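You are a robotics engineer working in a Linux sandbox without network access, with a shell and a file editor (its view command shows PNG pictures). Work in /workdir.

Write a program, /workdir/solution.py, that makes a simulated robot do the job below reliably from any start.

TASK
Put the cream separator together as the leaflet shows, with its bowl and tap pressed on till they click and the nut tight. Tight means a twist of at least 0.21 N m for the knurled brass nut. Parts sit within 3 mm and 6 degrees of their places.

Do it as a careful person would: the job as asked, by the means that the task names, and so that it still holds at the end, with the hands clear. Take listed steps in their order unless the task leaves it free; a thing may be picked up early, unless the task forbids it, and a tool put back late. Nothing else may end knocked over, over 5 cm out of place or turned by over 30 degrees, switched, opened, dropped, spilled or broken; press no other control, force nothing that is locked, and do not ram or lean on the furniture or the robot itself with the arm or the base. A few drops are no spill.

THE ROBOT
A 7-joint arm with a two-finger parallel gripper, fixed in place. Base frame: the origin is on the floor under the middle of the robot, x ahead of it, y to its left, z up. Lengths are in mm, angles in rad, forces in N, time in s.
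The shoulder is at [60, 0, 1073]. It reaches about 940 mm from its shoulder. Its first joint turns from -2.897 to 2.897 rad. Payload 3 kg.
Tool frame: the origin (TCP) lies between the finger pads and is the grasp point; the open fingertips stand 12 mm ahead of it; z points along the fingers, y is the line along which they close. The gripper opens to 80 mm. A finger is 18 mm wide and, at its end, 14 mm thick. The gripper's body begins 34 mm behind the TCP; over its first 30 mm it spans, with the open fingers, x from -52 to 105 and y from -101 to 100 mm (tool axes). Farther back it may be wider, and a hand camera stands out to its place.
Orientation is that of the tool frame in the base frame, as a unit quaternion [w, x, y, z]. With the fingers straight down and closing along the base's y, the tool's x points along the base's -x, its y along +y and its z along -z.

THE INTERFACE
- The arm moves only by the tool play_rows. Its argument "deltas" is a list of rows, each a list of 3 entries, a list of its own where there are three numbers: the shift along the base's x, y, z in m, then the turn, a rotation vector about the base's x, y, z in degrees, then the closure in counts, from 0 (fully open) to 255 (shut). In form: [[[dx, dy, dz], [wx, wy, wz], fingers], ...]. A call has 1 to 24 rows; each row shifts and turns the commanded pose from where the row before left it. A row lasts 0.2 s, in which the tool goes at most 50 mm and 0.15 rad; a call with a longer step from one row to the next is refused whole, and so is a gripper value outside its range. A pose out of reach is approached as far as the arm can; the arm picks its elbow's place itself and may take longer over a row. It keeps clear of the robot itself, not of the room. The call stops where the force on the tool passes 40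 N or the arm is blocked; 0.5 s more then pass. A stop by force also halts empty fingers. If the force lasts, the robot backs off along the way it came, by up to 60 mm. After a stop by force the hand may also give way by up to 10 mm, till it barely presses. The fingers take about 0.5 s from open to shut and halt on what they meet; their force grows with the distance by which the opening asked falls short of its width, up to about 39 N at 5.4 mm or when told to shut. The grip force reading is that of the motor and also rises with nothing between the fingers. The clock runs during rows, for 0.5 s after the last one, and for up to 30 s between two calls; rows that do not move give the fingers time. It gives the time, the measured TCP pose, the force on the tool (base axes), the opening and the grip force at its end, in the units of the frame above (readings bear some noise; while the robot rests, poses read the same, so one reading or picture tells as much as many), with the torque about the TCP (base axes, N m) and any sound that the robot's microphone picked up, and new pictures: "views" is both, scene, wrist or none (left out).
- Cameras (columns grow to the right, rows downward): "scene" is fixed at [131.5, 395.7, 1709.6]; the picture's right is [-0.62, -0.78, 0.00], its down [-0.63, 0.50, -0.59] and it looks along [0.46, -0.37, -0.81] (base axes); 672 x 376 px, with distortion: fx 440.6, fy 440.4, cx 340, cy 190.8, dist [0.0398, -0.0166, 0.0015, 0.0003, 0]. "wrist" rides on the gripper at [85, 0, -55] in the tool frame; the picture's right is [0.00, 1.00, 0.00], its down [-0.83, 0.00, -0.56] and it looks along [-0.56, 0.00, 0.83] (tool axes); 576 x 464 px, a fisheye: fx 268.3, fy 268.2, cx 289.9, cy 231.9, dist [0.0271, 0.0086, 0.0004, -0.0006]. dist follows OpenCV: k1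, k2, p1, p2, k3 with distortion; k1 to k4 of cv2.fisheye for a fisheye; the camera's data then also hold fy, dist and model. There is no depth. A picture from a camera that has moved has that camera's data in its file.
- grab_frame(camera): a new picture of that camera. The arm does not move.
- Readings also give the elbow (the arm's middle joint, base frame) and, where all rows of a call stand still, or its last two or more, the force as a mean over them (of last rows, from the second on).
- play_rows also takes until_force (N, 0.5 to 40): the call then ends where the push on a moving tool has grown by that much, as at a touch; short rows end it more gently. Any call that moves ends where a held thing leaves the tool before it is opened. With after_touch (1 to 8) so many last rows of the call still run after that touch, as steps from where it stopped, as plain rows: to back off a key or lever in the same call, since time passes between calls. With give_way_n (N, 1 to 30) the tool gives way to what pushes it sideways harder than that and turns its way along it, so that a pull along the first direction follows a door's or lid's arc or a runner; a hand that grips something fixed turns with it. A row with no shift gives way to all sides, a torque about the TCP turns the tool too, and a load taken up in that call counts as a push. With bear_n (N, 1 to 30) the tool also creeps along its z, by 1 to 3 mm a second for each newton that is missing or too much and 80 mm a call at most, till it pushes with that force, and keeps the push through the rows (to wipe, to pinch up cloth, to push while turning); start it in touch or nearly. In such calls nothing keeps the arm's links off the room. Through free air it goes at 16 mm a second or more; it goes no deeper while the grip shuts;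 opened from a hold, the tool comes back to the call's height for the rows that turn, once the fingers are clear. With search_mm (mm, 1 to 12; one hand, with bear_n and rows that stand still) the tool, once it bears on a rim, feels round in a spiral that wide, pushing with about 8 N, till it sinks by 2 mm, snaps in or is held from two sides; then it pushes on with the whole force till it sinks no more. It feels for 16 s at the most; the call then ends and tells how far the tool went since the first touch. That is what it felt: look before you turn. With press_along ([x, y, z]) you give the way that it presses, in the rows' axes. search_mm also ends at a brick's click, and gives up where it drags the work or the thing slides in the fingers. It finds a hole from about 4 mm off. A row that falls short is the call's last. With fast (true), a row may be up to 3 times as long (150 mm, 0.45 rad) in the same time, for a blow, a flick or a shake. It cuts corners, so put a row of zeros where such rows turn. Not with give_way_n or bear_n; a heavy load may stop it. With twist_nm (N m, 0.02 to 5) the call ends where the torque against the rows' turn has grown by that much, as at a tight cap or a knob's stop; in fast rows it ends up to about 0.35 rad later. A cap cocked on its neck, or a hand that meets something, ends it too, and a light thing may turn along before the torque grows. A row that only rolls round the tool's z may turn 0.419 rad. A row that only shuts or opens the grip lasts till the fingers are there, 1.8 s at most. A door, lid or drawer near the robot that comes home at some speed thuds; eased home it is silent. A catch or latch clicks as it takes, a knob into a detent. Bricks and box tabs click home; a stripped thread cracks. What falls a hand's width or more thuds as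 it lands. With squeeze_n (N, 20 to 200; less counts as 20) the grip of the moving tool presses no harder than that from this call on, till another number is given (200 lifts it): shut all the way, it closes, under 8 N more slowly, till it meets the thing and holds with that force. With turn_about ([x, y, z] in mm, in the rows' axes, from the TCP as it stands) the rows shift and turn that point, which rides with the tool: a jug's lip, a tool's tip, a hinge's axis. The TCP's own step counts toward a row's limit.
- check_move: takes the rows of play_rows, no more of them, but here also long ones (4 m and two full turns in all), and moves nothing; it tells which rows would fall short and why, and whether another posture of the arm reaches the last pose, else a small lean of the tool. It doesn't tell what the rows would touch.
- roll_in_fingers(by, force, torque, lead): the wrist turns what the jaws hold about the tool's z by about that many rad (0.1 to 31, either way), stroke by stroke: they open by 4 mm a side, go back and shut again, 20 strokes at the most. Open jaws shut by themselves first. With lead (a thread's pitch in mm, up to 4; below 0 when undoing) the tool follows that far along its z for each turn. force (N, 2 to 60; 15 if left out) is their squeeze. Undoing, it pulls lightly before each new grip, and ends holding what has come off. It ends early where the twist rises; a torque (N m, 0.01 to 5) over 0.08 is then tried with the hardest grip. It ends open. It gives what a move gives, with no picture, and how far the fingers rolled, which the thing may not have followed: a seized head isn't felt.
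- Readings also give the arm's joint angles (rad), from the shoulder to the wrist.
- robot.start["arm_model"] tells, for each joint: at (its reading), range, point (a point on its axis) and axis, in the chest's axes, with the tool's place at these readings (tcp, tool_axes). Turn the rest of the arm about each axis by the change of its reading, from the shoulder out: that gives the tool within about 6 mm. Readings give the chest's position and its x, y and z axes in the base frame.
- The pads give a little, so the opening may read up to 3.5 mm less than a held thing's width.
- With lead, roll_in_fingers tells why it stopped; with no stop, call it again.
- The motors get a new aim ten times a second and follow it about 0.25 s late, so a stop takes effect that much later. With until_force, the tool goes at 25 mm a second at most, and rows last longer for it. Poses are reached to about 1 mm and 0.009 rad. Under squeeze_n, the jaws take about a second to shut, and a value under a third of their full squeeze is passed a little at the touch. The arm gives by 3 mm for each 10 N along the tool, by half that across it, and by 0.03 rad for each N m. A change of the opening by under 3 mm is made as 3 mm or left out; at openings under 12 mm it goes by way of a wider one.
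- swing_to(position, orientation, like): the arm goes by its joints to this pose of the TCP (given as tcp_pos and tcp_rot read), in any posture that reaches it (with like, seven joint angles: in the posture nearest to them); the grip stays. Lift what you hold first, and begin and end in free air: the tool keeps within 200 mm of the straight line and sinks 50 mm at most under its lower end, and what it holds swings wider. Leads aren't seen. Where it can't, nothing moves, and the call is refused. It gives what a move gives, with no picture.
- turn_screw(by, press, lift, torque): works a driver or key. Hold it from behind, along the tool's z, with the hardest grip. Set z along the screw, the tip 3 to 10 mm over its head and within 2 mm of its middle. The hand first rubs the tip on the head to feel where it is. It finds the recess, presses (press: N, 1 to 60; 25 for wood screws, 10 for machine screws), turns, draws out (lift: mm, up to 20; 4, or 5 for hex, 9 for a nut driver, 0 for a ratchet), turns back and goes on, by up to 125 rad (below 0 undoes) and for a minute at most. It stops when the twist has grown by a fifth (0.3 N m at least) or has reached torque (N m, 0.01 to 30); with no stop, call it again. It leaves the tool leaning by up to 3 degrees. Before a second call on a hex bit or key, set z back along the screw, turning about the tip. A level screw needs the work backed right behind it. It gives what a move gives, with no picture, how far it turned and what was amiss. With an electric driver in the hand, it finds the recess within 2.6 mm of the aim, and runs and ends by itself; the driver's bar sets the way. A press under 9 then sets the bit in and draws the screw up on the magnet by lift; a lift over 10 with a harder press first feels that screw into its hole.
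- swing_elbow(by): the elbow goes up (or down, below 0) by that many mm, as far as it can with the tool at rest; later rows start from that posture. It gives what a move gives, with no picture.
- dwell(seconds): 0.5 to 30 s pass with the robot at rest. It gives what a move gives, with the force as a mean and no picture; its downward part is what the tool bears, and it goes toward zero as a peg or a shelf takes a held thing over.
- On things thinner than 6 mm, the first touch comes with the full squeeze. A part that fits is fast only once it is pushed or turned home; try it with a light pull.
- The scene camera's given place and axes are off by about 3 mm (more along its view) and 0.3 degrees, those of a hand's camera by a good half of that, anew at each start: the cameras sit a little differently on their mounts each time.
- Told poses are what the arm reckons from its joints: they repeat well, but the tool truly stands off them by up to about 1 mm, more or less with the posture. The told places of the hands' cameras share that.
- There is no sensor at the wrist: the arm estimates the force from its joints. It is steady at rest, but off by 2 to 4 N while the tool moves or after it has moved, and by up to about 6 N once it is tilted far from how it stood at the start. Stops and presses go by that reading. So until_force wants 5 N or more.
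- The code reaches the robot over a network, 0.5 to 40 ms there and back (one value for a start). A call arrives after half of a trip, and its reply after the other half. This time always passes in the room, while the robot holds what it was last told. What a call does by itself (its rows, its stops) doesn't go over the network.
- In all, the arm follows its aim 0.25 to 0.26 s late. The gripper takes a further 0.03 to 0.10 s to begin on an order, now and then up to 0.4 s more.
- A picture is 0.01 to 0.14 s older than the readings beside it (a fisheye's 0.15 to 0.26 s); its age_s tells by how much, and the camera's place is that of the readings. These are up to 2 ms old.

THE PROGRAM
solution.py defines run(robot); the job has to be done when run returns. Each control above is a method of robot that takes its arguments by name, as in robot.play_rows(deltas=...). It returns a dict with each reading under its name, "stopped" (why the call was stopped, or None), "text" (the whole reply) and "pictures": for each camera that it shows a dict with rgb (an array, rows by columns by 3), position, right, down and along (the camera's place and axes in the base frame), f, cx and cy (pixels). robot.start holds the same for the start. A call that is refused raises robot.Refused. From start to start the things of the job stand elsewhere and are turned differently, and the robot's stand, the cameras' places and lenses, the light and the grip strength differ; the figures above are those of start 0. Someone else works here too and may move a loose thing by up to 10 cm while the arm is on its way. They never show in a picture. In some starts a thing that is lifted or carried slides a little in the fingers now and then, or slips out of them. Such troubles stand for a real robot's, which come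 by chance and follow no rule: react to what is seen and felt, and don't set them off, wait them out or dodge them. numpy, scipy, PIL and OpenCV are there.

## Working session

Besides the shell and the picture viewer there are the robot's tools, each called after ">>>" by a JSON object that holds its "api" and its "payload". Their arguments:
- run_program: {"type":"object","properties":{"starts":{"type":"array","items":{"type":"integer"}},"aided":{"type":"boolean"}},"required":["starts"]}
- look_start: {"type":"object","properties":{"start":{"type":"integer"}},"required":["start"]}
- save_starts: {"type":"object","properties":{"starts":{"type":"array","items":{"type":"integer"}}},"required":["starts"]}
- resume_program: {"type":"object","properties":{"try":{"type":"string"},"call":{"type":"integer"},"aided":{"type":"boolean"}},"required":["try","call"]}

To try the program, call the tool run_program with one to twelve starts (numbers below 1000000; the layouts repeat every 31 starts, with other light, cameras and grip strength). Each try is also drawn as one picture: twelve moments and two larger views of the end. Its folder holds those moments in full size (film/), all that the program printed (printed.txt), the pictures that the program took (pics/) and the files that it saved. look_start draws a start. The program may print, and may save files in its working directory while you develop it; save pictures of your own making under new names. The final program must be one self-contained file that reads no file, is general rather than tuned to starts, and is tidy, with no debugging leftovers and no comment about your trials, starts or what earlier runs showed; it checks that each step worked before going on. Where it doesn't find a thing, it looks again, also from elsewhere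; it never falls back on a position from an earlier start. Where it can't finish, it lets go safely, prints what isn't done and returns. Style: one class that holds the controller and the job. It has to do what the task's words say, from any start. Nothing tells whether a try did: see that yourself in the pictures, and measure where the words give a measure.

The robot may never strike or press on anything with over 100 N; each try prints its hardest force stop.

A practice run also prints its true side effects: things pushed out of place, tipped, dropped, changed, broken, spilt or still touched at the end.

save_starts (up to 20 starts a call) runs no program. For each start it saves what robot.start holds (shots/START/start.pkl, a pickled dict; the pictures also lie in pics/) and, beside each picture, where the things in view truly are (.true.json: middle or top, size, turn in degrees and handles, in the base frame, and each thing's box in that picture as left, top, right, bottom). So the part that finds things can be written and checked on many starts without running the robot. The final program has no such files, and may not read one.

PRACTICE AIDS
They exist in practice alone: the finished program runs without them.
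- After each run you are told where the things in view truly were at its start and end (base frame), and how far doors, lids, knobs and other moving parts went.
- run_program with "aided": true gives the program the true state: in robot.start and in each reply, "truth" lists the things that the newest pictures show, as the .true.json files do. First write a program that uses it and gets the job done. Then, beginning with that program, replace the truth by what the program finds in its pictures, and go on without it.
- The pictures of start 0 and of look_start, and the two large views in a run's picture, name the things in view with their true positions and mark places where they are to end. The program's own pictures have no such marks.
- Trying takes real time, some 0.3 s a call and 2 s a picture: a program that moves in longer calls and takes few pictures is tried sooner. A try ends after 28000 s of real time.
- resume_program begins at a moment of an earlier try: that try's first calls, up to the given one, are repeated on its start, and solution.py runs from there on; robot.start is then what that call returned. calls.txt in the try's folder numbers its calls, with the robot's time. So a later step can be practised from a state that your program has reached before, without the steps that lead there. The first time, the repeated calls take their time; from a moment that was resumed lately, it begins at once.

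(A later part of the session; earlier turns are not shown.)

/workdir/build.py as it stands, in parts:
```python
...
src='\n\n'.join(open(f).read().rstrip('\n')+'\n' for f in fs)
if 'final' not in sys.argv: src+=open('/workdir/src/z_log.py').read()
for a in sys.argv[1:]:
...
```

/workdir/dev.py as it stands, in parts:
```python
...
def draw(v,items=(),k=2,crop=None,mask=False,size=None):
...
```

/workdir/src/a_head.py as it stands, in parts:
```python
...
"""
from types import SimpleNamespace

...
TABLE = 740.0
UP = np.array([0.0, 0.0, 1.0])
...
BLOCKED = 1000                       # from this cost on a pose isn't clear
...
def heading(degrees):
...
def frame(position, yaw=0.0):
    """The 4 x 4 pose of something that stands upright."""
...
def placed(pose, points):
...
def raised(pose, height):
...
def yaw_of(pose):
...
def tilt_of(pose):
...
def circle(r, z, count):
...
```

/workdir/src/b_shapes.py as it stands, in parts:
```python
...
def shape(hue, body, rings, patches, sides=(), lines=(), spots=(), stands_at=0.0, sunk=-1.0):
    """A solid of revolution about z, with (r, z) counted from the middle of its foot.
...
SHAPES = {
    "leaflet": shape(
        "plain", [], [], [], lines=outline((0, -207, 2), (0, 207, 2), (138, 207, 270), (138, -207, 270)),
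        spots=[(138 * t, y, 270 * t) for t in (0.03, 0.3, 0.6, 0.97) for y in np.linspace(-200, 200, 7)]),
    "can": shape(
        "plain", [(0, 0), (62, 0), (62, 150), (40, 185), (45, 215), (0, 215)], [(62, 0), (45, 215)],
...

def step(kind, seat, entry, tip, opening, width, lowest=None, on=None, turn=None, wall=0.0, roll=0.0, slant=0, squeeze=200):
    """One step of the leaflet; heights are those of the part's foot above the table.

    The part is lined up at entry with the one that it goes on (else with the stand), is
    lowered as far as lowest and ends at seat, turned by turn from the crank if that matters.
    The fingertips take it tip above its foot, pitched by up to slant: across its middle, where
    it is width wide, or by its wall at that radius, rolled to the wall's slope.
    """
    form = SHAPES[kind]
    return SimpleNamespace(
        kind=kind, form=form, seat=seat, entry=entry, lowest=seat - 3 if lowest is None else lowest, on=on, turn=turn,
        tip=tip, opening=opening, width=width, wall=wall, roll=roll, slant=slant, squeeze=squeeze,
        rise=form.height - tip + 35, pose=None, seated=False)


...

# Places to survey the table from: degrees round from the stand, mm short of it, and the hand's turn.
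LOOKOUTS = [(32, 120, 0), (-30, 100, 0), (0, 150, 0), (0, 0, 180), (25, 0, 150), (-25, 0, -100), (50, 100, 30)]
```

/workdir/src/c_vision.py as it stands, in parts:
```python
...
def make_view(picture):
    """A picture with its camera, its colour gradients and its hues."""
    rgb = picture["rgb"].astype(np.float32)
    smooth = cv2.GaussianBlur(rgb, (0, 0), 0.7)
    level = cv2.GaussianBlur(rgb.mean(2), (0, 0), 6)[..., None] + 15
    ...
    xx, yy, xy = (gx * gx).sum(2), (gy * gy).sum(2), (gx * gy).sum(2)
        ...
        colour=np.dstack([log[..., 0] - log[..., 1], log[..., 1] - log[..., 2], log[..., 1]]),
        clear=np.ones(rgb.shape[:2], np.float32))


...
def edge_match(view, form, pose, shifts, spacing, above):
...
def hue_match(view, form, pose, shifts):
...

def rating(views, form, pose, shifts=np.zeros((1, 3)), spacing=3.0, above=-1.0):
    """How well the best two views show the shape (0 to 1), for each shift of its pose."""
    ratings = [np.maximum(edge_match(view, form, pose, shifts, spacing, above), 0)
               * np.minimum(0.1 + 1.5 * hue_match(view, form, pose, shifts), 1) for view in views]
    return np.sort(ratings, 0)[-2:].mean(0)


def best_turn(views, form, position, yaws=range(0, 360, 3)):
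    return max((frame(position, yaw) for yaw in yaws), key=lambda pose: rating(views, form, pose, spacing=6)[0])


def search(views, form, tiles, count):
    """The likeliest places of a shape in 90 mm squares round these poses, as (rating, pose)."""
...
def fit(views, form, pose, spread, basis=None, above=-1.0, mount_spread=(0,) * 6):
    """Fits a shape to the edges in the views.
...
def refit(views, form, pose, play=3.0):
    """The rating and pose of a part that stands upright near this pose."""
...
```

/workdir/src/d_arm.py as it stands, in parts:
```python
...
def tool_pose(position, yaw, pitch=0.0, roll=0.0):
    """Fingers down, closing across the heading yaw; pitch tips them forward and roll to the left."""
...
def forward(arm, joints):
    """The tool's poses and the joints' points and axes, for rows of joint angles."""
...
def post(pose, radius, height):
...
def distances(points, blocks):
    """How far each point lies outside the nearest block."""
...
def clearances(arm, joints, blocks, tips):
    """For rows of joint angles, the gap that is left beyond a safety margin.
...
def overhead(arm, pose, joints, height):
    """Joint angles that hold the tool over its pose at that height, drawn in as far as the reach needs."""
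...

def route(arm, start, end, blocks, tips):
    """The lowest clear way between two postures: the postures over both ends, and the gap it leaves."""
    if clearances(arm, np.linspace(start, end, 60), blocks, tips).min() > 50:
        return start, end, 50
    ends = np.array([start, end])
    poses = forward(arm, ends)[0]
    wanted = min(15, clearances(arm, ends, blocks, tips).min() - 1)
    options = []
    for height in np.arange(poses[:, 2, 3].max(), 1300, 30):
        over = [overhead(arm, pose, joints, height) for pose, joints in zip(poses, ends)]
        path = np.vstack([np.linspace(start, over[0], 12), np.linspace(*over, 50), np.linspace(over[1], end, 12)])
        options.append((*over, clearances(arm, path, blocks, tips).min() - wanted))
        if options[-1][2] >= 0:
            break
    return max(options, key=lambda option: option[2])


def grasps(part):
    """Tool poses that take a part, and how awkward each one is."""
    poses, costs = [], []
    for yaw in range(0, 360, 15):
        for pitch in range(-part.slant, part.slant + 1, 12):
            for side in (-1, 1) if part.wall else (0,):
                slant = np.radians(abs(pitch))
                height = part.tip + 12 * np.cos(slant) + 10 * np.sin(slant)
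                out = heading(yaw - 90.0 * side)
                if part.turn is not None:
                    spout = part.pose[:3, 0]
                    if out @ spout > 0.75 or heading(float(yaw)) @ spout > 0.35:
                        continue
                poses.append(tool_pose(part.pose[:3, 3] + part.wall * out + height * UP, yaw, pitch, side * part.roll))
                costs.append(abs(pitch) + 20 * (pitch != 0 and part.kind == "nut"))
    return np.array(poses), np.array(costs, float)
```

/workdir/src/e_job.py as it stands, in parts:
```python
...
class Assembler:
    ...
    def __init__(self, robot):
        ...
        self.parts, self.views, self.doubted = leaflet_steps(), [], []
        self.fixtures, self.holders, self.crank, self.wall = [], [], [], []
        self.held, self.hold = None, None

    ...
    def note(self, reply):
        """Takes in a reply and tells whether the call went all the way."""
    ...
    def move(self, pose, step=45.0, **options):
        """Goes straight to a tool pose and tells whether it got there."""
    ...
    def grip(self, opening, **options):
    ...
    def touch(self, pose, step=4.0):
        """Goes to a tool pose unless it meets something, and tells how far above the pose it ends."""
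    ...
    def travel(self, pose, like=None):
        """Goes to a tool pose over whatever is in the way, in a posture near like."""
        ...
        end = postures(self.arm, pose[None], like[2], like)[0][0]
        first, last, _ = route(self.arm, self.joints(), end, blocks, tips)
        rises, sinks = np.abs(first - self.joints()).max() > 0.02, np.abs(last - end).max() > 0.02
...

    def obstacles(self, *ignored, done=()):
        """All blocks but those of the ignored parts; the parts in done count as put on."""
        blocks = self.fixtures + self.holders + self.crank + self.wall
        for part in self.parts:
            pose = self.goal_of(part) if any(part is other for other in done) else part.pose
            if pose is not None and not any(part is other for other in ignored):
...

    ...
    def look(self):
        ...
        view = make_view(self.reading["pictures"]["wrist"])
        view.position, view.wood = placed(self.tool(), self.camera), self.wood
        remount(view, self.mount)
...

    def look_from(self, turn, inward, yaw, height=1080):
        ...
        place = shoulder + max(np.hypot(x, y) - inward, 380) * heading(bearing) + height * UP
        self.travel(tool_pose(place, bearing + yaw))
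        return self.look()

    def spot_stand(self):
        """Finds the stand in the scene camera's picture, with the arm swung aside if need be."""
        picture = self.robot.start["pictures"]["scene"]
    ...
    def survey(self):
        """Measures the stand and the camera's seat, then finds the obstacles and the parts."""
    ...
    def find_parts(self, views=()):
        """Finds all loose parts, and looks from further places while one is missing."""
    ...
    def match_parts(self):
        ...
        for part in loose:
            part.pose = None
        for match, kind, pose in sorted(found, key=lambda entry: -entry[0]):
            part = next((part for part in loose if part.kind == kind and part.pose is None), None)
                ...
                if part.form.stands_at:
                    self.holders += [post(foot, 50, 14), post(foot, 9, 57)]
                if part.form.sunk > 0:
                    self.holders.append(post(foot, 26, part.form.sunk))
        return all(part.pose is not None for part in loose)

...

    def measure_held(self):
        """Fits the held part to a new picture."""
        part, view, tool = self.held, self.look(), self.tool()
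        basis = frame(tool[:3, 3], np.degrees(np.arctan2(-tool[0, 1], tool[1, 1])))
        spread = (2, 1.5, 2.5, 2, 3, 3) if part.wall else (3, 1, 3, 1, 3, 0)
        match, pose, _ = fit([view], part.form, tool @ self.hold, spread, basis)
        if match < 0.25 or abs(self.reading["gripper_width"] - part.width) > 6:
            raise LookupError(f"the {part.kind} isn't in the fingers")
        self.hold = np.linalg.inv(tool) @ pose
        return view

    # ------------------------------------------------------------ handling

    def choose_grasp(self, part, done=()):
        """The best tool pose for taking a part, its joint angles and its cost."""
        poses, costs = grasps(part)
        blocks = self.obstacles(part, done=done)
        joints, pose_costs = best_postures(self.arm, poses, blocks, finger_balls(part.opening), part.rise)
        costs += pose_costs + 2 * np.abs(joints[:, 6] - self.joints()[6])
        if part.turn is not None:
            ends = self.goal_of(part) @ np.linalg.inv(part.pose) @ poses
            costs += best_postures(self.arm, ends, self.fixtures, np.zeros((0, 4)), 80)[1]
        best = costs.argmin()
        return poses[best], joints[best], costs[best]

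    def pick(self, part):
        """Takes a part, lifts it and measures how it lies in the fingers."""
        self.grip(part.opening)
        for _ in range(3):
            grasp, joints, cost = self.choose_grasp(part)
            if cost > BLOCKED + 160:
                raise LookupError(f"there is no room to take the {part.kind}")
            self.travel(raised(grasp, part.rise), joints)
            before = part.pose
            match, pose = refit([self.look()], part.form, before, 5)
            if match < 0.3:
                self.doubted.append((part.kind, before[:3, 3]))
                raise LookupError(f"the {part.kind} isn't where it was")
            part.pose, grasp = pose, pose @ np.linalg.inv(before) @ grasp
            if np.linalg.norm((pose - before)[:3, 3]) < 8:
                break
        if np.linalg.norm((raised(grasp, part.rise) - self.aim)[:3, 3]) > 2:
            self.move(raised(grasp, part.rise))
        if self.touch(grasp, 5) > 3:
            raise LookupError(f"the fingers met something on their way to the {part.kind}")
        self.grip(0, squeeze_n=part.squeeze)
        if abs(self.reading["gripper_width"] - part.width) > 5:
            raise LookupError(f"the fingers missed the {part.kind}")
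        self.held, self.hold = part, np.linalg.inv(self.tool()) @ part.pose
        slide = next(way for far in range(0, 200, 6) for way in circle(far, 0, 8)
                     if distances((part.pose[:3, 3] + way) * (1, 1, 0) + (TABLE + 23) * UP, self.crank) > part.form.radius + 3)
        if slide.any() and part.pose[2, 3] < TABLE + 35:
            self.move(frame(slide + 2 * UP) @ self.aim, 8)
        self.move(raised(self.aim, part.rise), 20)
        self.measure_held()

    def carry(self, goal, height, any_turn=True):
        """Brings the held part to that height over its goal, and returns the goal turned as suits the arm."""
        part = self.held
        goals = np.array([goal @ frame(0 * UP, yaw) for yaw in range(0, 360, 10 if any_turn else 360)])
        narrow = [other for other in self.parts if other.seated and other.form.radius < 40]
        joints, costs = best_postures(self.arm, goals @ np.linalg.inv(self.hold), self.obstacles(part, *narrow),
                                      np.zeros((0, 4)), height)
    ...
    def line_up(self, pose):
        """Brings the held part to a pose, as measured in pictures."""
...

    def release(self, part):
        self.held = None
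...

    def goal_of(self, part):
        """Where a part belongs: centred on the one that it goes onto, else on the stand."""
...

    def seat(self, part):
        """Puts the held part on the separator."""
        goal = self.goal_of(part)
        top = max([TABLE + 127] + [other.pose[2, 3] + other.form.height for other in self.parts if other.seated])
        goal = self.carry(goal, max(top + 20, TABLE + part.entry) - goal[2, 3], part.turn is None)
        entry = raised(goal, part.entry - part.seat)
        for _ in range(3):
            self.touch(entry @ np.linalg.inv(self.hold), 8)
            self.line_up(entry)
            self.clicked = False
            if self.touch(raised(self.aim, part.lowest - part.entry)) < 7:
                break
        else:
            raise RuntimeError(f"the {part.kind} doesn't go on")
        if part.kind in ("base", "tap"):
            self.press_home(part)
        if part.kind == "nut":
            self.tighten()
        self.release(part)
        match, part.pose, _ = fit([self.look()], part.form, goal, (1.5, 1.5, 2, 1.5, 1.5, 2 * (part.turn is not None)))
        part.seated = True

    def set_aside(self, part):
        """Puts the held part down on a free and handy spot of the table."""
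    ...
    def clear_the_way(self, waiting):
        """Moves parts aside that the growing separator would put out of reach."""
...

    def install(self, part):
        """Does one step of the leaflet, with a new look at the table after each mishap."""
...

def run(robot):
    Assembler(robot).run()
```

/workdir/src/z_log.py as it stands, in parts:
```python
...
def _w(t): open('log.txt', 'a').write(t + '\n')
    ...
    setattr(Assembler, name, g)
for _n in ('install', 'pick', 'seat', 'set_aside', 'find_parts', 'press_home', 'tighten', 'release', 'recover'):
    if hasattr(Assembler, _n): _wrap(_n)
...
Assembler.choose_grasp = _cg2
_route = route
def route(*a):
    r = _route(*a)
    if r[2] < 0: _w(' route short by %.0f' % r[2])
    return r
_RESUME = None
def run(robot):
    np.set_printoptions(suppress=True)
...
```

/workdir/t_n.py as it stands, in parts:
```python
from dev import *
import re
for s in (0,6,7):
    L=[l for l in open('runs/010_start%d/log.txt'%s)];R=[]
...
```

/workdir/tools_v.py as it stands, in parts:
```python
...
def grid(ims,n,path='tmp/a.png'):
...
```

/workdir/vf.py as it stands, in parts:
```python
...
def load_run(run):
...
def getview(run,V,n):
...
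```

```bash
cd /workdir && python3 - <<'E'
def sub(p,a,b):
    s=open(p).read();assert s.count(a)==1,(p,a,s.count(a));open(p,'w').write(s.replace(a,b))
def between(p,a,b,new):
    s=open(p).read();i=s.index(a);j=s.index(b,i) if b else len(s);open(p,'w').write(s[:i]+new+s[j:])
# shapes and steps
p='src/b_shapes.py'
between(p,'def step(','# Places to survey','''def step(kind, seat, entry, tip, opening, width, rests=None, on=None, turn=None, wall=0.0, roll=0.0, slant=0, squeeze=200):
    """One step of the leaflet; heights are those of the part's foot above the table.

    The part is lined up at entry with the one that it goes on (else with the stand), is
    lowered till it rests and ends at seat, turned by turn from the crank if that matters.
    The fingertips take it tip above its foot, pitched by up to slant: across its middle, where
    it is width wide, or by its wall at that radius, rolled to the wall's slope.
    """
    form = SHAPES[kind]
    return SimpleNamespace(
        kind=kind, form=form, seat=seat, entry=entry, rests=rests or seat, on=on, turn=turn,
        tip=tip, opening=opening, width=width, wall=wall, roll=roll, slant=slant, squeeze=squeeze,
        rise=form.height - tip + 35, pose=None, holder=[], seated=False)


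def leaflet_steps():
    disc = dict(entry=186, rests=144, tip=-6, opening=74, width=57.5, on="base", squeeze=20)
    return [
        step("base", seat=104, entry=126, rests=105, tip=48, opening=40, width=15.5, slant=36),
        *(step("white disc", seat=110.2 + 3.9 * i, **disc) for i in range(5)),
        step("red disc", seat=129.8, **disc),
        step("hood", seat=109, entry=186, tip=47.5, opening=50, width=29, on="base", slant=36),
        step("nut", seat=166.4, entry=186, rests=175.3, tip=1.5, opening=46, width=26, on="base", slant=36),
        step("blue spout", seat=122, entry=140, tip=20, opening=9, width=2, turn=125, wall=59),
        step("yellow spout", seat=142, entry=168, tip=18, opening=9, width=2, turn=-125, wall=59),
        step("chamber", seat=162, entry=188, tip=23.4, opening=66, width=57.5),
        step("float", seat=184, entry=204, tip=11, opening=32, width=11, on="chamber", slant=36),
        step("tank", seat=202, entry=220, tip=60.5, opening=30, width=3, wall=93.5, roll=6),
        step("tap", seat=211.8, entry=236, rests=213, tip=86, opening=44, width=21, on="tank", slant=36),
    ]


''')
p='src/c_vision.py'
sub(p,"clear=np.ones(rgb.shape[:2], np.float32))","clear=np.ones(rgb.shape[:2], np.float32), wood=None)")
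between(p,'def rating(','def best_turn','''def rating(views, form, pose, shifts=np.zeros((1, 3)), spacing=3.0, above=-1.0):
    """How well the best two views show the shape (0 to 1), for each shift of its pose.

    Hues count only in views that know the wood's; close to the hand its shadow spoils them.
    """
    ratings = [np.maximum(edge_match(view, form, pose, shifts, spacing, above), 0)
               * (1 if view.wood is None else np.minimum(0.1 + 1.5 * hue_match(view, form, pose, shifts), 1))
               for view in views]
    return np.sort(ratings, 0)[-2:].mean(0)


''')
p='src/d_arm.py'
between(p,'def route(','def grasps','''def route(arm, start, end, blocks, tips):
    """The lowest clear way from one posture to another, as the two postures between which the arm swings."""
    def spare(a, b, count, margin):
        return clearances(arm, np.linspace(a, b, count), blocks, tips).min() - margin

    if spare(start, end, 60, 50) >= 0:
        return start, end
    poses, options = forward(arm, np.array([start, end]))[0], []
    near = [min(15, spare(joints, joints, 1, 1)) for joints in (start, end)]
    for height in np.arange(min(poses[:, 2, 3].max(), 1290), 1300, 30):
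        first, last = (overhead(arm, pose, joints, height) for pose, joints in zip(poses, (start, end)))
        gap = min(spare(start, first, 12, near[0]), spare(first, last, 50, 30), spare(last, end, 12, near[1]))
        options.append((gap, first, last))
        if gap >= 0:
            break
    return max(options, key=lambda option: option[0])[1:]


''')
between(p,'def grasps',None,'''def grasps(part):
    """Tool poses that take a part, and how awkward each one is."""
    poses, costs = [], []
    for yaw in range(0, 360, 15):
        for pitch in range(-part.slant, part.slant + 1, 12):
            for side in (-1, 1) if part.wall else (0,):
                slant, out, spout = np.radians(abs(pitch)), heading(yaw - 90.0 * side), part.pose[:3, 0]
                if part.turn is not None and (out @ spout > 0.75 or heading(float(yaw)) @ spout > 0.35):
                    continue
                height = part.tip + 12 * np.cos(slant) + 10 * np.sin(slant)
                poses.append(tool_pose(part.pose[:3, 3] + part.wall * out + height * UP, yaw, pitch, side * part.roll))
                far_wall = part.kind == "tank" and out @ part.pose[:3, 3] > 0
                costs.append(abs(pitch) + 20 * (pitch != 0 and part.kind == "nut") + 50 * far_wall)
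    return np.array(poses), np.array(costs, float)
''')
p='src/e_job.py'
sub(p,"self.fixtures, self.holders, self.crank, self.wall = [], [], [], []","self.fixtures, self.crank, self.wall = [], [], []")
sub(p,"first, last, _ = route(","first, last = route(")
sub(p,'''        blocks = self.fixtures + self.holders + self.crank + self.wall
        for part in self.parts:
''','''        blocks = self.fixtures + self.crank + self.wall
        for part in self.parts:
            blocks += part.holder
''')
sub(p,"view.position, view.wood = placed(self.tool(), self.camera), self.wood","view.position = placed(self.tool(), self.camera)")
sub(p,'''        self.travel(tool_pose(place, bearing + yaw))
        return self.look()
''','''        self.travel(tool_pose(place, bearing + yaw))
        view = self.look()
        view.wood = self.wood
        return view
''')
sub(p,"            part.pose = None\n","            part.pose, part.holder = None, []\n")
sub(p,"self.holders += [post(foot, 50, 14), post(foot, 9, 57)]","part.holder = [post(foot, 50, 14), post(foot, 9, 57)]")
sub(p,"self.holders.append(post(foot, 26, part.form.sunk))","part.holder = [post(foot, 26, part.form.sunk)]")
between(p,'    def measure_held','    # ------------------------------------------------------------ handling','''    def measure_held(self):
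        """Fits the held part to a new picture, unless it is gone."""
        part, view, tool = self.held, self.look(), self.tool()
        basis = frame(tool[:3, 3], np.degrees(np.arctan2(-tool[0, 1], tool[1, 1])))
        spreads = ((2, 1.5, 2.5, 2, 2, 3), (4, 2, 5, 4, 6, 6)) if part.wall else ((0.7, 0.7, 3, 0.5, 0.7, 0), (3, 1, 5, 1, 5, 0))
        likely, other = (fit([view], part.form, tool @ self.hold, spread, basis) for spread in spreads)
        match, pose, _ = other if other[0] > likely[0] + 0.06 else likely
        if abs(self.reading["gripper_width"] - part.width) > 6 or (part.wall and match < 0.3):
            self.held = None
            raise LookupError(f"the {part.kind} slipped out of the fingers")
        if match > 0.3:
            self.hold = np.linalg.inv(tool) @ pose

    def sits(self, part, goal):
        """Measures a part that was let go, and tells whether it is in its place."""
        for rise, play in ((0, 0.8), (25, 2)):
            self.move(raised(self.aim, rise)) if rise else None
            match, part.pose, _ = fit([self.look()], part.form, goal, play * np.array([1, 1, 1, 1, 1, part.turn is not None]))
            off = np.linalg.inv(goal) @ part.pose
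            if match > 0.45 and np.linalg.norm(off[:3, 3]) < 3 and tilt_of(off) < 4 and abs(yaw_of(off)) < 4:
                return True
        return False

''')
between(p,'    def pick(','    def carry(','''    def pick(self, part):
        """Goes over a part, finds it from close by and takes it."""
        self.grip(part.opening)
        for _ in range(3):
            grasp, joints, cost = self.choose_grasp(part)
            if cost > BLOCKED + 160:
                raise LookupError(f"there is no room to take the {part.kind}")
            self.travel(raised(grasp, part.rise), joints)
            before = part.pose
            match, pose = refit([self.look()], part.form, before, 5)
            if match < 0.4:
                self.doubted.append((part.kind, before[:3, 3]))
                raise LookupError(f"the {part.kind} isn't where it was")
            part.pose, grasp = pose, pose @ np.linalg.inv(before) @ grasp
            if np.linalg.norm((pose - before)[:3, 3]) < 8:
                break
        self.take(part, grasp)

    def take(self, part, grasp):
        """Grips a part from just above, lifts it and measures how it lies in the fingers."""
        if np.linalg.norm((grasp - self.aim)[:2, 3]) > 1:
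            self.move(raised(grasp, part.rise))
        arrived = self.touch(grasp, 5) < 3
        if arrived:
            self.grip(0, squeeze_n=part.squeeze)
        if not arrived or abs(self.reading["gripper_width"] - part.width) > 5:
            self.release(part)
            raise LookupError(f"the fingers didn't get hold of the {part.kind}")
        self.held, self.hold = part, np.linalg.inv(self.tool()) @ part.pose
        slide = next(way for far in range(0, 200, 6) for way in circle(far, 0, 8)
                     if distances((part.pose[:3, 3] + way) * (1, 1, 0) + (TABLE + 23) * UP, self.crank) > part.form.radius + 3)
        if slide.any() and part.pose[2, 3] < TABLE + 35:
            self.move(frame(slide + 2 * UP) @ self.aim, 8)
        self.move(raised(self.aim, part.rise), 20)
        self.measure_held()

''')
between(p,'    def release(','    def goal_of','''    def lower(self, part, goal):
        """Lowers the held part onto its place; if it stands on a rim, it feels round for the way in."""
        entry = raised(goal, part.entry - part.seat)
        for attempt in range(3):
            self.touch(entry @ np.linalg.inv(self.hold), 8)
            self.line_up(entry)
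            self.clicked = False
            bottom = raised(self.aim, part.rests - part.entry - 3)
            left = self.touch(bottom)
            if left > 6 and attempt:
                self.move(self.aim, bear_n=8, search_mm=5, press_along=[0, 0, -1])
                self.aim = self.tool()
                left = self.touch(raised(self.aim, (bottom - self.aim)[2, 3]))
            if left < 6:
                return
        self.move(raised(self.aim, part.rise), 20)
        raise RuntimeError(f"the {part.kind} doesn't go on")

    def release(self, part):
        self.held = None
        self.grip(part.opening)
        self.move(raised(self.aim, part.rise), 20)

    def press_home(self):
        """Presses the held part down until it clicks, and tells whether it did."""
        for _ in range(16):
            if self.clicked or self.reading["contact_force"][2] > 36 or not self.move(raised(self.aim, -2.5), 1.25):
                break
        self.move(raised(self.aim, (self.tool() - self.aim)[2, 3]))
        return self.clicked

    def tighten(self):
        """Runs the held nut down, and tells whether the twist got high enough."""
        for turn in (31, 15, 15):
            self.note(self.robot.roll_in_fingers(by=turn, force=20, torque=0.35, lead=1.5))
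            self.aim, text = self.tool(), self.reading["text"]
            slip = re.search(r"at about ([\\d.]+) N m", text)
            if "rose to the torque" in text or (slip and float(slip[1]) > 0.26):
                return True
        return False

''')
between(p,'    def seat(','    def set_aside','''    def seat(self, part):
        """Puts the held part on the separator, and sets it anew if it lies loose and askew."""
        goal = self.goal_of(part)
        top = max([TABLE + 127] + [other.pose[2, 3] + other.form.height for other in self.parts if other.seated])
        goal = self.carry(goal, max(top + 20, TABLE + part.entry) - goal[2, 3], part.turn is None)
        fasten = {"base": self.press_home, "tap": self.press_home, "nut": self.tighten}.get(part.kind)
        for attempt in range(3):
            if attempt:
                self.take(part, part.pose @ np.linalg.inv(self.hold))
            self.lower(part, goal)
            fast = fasten is None or fasten()
            self.release(part)
            part.seated = self.sits(part, goal) and fast
            if part.seated:
                return
            if part.kind == "nut" or "disc" in part.kind or (fasten and fast):
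                break
        raise RuntimeError(f"the {part.kind} doesn't sit as it should")

''')
between(p,'    def install(','def run(robot)','''    def fetch(self, part):
        """Gets a part into the fingers, held as its step needs."""
        if self.held:
            self.measure_held()
            if self.held is not part:
                self.set_aside(self.held)
        if not self.held:
            if part.pose is None:
                raise LookupError(f"the {part.kind} isn't to be seen")
            if part.kind in ("base", "blue spout"):
                self.clear_the_way([other for other in self.parts if not other.seated])
            self.pick(part)
        if part.kind == "nut" and tilt_of(self.hold) < 175:
            self.set_aside(part)
            self.pick(part)

    def install(self, part):
        """Does one step of the leaflet, with a new look at the table after each mishap."""
        for attempt in range(7):
            try:
                if attempt:
                    self.move(raised(self.aim, 30))
                    if not self.held:
                        self.grip(40)
                        self.find_parts()
                self.fetch(part)
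                return self.seat(part)
            except LookupError as trouble:
                print(f"Trying again, as {trouble}.")
        raise RuntimeError(f"the {part.kind} couldn't be put on")

    def stand_clear(self):
        """Puts down what is still held and lifts the hand away."""
        try:
            if self.held:
                self.set_aside(self.held)
            self.move(raised(self.aim, 50))
        except (LookupError, self.robot.Refused) as trouble:
            print(f"The hand isn't clear, as {trouble}.")

    def run(self):
        try:
            self.survey()
            for part in self.parts:
                self.install(part)
            print("The separator is together.")
        except (RuntimeError, LookupError, self.robot.Refused) as trouble:
            print(f"Stopped, as {trouble}. Not put on:", ", ".join(part.kind for part in self.parts if not part.seated))
        self.stand_clear()


''')
sub(p,"            self.move(raised(self.aim, rise)) if rise else None\n","            if rise:\n                self.move(raised(self.aim, rise))\n")
sub('src/a_head.py',"from types import","import re\nfrom types import")
p='src/z_log.py'
between(p,'_route = route','_RESUME = None','''_route = route
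def route(arm, start, end, blocks, tips):
    r = _route(arm, start, end, blocks, tips)
    g = [clearances(arm, np.linspace(a, b, 30), blocks, tips).min() for a, b in ((start, r[0]), r, (r[1], end))]
    if g[1] < 28 or min(g) < 0: _w(' route gaps %s' % np.round(g))
    return r
''')
sub(p,"'release', 'recover')","'release', 'lower', 'take', 'stand_clear')")
E
python3 build.py
cat > tmp/t.py <<'E'
import sys;sys.path.insert(0,'.')
from vf import *
import collections
from multiprocessing import Pool
def one(run):
    V,F=load_run(run);out=[];k=0
    steps=leaflet_steps()
    for f in F:
        if not f['kind'] or f['basis'] is not None or f['spread'][2]==0: continue
        v=getview(run,V,f['n']);v.wood=None;part=steps[k];k+=1;goal=f['start'].copy();goal[2,3]=TABLE+part.seat
        m,P,_=fit([v],part.form,goal,.8*np.array([1,1,1,1,1,part.turn is not None]));off=np.linalg.inv(goal)@P
        out.append((k,part.kind,m,np.linalg.norm(off[:3,3]),off[2,3],tilt_of(off),abs(yaw_of(off))))
    return out
R=collections.defaultdict(list)
for o in Pool(2).map(one,[os.path.basename(p) for p in glob.glob('runs/014_*')]):
    for x in o: R[x[:2]].append(x[2:])
for k,v in R.items():
    v=np.array(v);print(k,'match min %.2f off'%v[:,0].min(),np.sort(v[:,1])[-3:].round(1),'dz %.1f tilt %.1f yaw %.1f'%(v[:,2].mean(),v[:,3].max(),v[:,4].max()))
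E
python3 tmp/t.py
```

```text
1175 lines
(1, 'base') match min 0.83 off [1.2 1.2 1.3] dz -0.1 tilt 0.4 yaw 0.0
(2, 'white disc') match min 0.61 off [0.9 0.9 1. ] dz 0.3 tilt 1.2 yaw 0.0
(3, 'white disc') match min 0.54 off [0.9 0.9 1. ] dz -0.2 tilt 0.6 yaw 0.0
(4, 'white disc') match min 0.56 off [1.1 1.2 1.3] dz 0.1 tilt 0.5 yaw 0.0
(5, 'white disc') match min 0.60 off [1.  1.1 1.1] dz 0.1 tilt 0.7 yaw 0.0
(6, 'white disc') match min 0.60 off [1.  1.1 1.2] dz 0.2 tilt 0.9 yaw 0.0
(7, 'red disc') match min 0.67 off [0.9 0.9 0.9] dz 0.0 tilt 1.0 yaw 0.0
(8, 'hood') match min 0.78 off [0.7 0.9 1. ] dz -0.0 tilt 0.7 yaw 0.0
(9, 'nut') match min 0.75 off [1.1 1.1 1.3] dz -0.0 tilt 0.4 yaw 0.0
(10, 'blue spout') match min 0.75 off [0.7 0.9 1.1] dz 0.2 tilt 0.4 yaw 1.2
(11, 'yellow spout') match min 0.82 off [0.7 0.7 1. ] dz 0.1 tilt 0.3 yaw 1.2
(12, 'chamber') match min 0.84 off [0.5 0.6 1. ] dz -0.2 tilt 0.3 yaw 0.0
(13, 'float') match min 0.50 off [1.4 3.  3.7] dz -0.2 tilt 0.8 yaw 0.0
(14, 'tank') match min 0.79 off [1.  1.2 1.7] dz 0.1 tilt 2.4 yaw 0.0
(15, 'tap') match min 0.66 off [0.5 0.5 1.1] dz 0.0 tilt 1.9 yaw 0.0
```

```bash
cd /workdir && cat > tmp/t.py <<'E'
import sys;sys.path.insert(0,'.')
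from vf import *
ims=[]
for run in sorted(os.path.basename(p) for p in glob.glob('runs/014_*')):
    V,F=load_run(run)
    for f in F:
        if f['kind']!=['float'] or f['basis'] is not None or f['spread'][2]==0: continue
        v=getview(run,V,f['n']);v.wood=None;form=SHAPES['float'];goal=f['start'];o=run
        m,C,_=fit([v],SHAPES['chamber'],raised(goal,-22),(2,2,1,1,1,0));o+=' chamber %.2f %s'%(m,(C-raised(goal,-22))[:3,3].round(1))
        for above in (-1,5):
            m,P,_=fit([v],form,goal,.8*np.array([1,1,1,1,1,0]),above=above);o+=' | %.2f %s'%(m,(P-goal)[:3,3].round(1))
        print(o)
        if run[9:] in('11','6','12'): ims+=[draw(v,[(form,P)],crop=(P[:3,3],70),size=420)]
grid(ims,3,'tmp/a.png')
E
python3 tmp/t.py
```

```text
014_start0 chamber 0.93 [-0.2  0.1 -0. ] | 0.86 [ 0.7  0.3 -0.4] | 0.85 [ 0.6  0.3 -0.3]
014_start1 chamber 0.96 [ 0.6 -1.   0. ] | 0.83 [ 1.  -0.8 -0.4] | 0.81 [ 1.1 -0.8 -0.4]
014_start11 chamber 0.92 [-2.1  1.8 -0.3] | 0.79 [-3.   2.1  0.3] | 0.85 [-2.9  2.2  0.3]
014_start12 chamber 0.81 [ 0.4  0.6 -0.5] | 0.68 [0.  0.3 0.1] | 0.78 [-0.1  0.1  0.2]
014_start2 chamber 0.94 [-0.1 -0.1 -0.2] | 0.85 [ 0.4 -0.  -0.6] | 0.84 [ 0.4  0.  -0.5]
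014_start3 chamber 0.91 [ 0.  -0.2 -0.4] | 0.79 [ 0.5  0.3 -0.2] | 0.83 [ 0.4  0.2 -0.1]
014_start5 chamber 0.94 [-0.7 -0.4 -0.3] | 0.85 [ 0.3 -0.4 -0.9] | 0.83 [ 0.2 -0.3 -0.9]
014_start6 chamber 0.92 [ 3.3 -3.3 -0.5] | 0.50 [ 2.8 -0.3  1.1] | 0.41 [ 1.7 -0.6  0.3]
014_start9 chamber 0.96 [ 0.  -0.4 -0.2] | 0.85 [-0.3  0.1 -0.8] | 0.84 [-0.3  0.1 -0.7]
```

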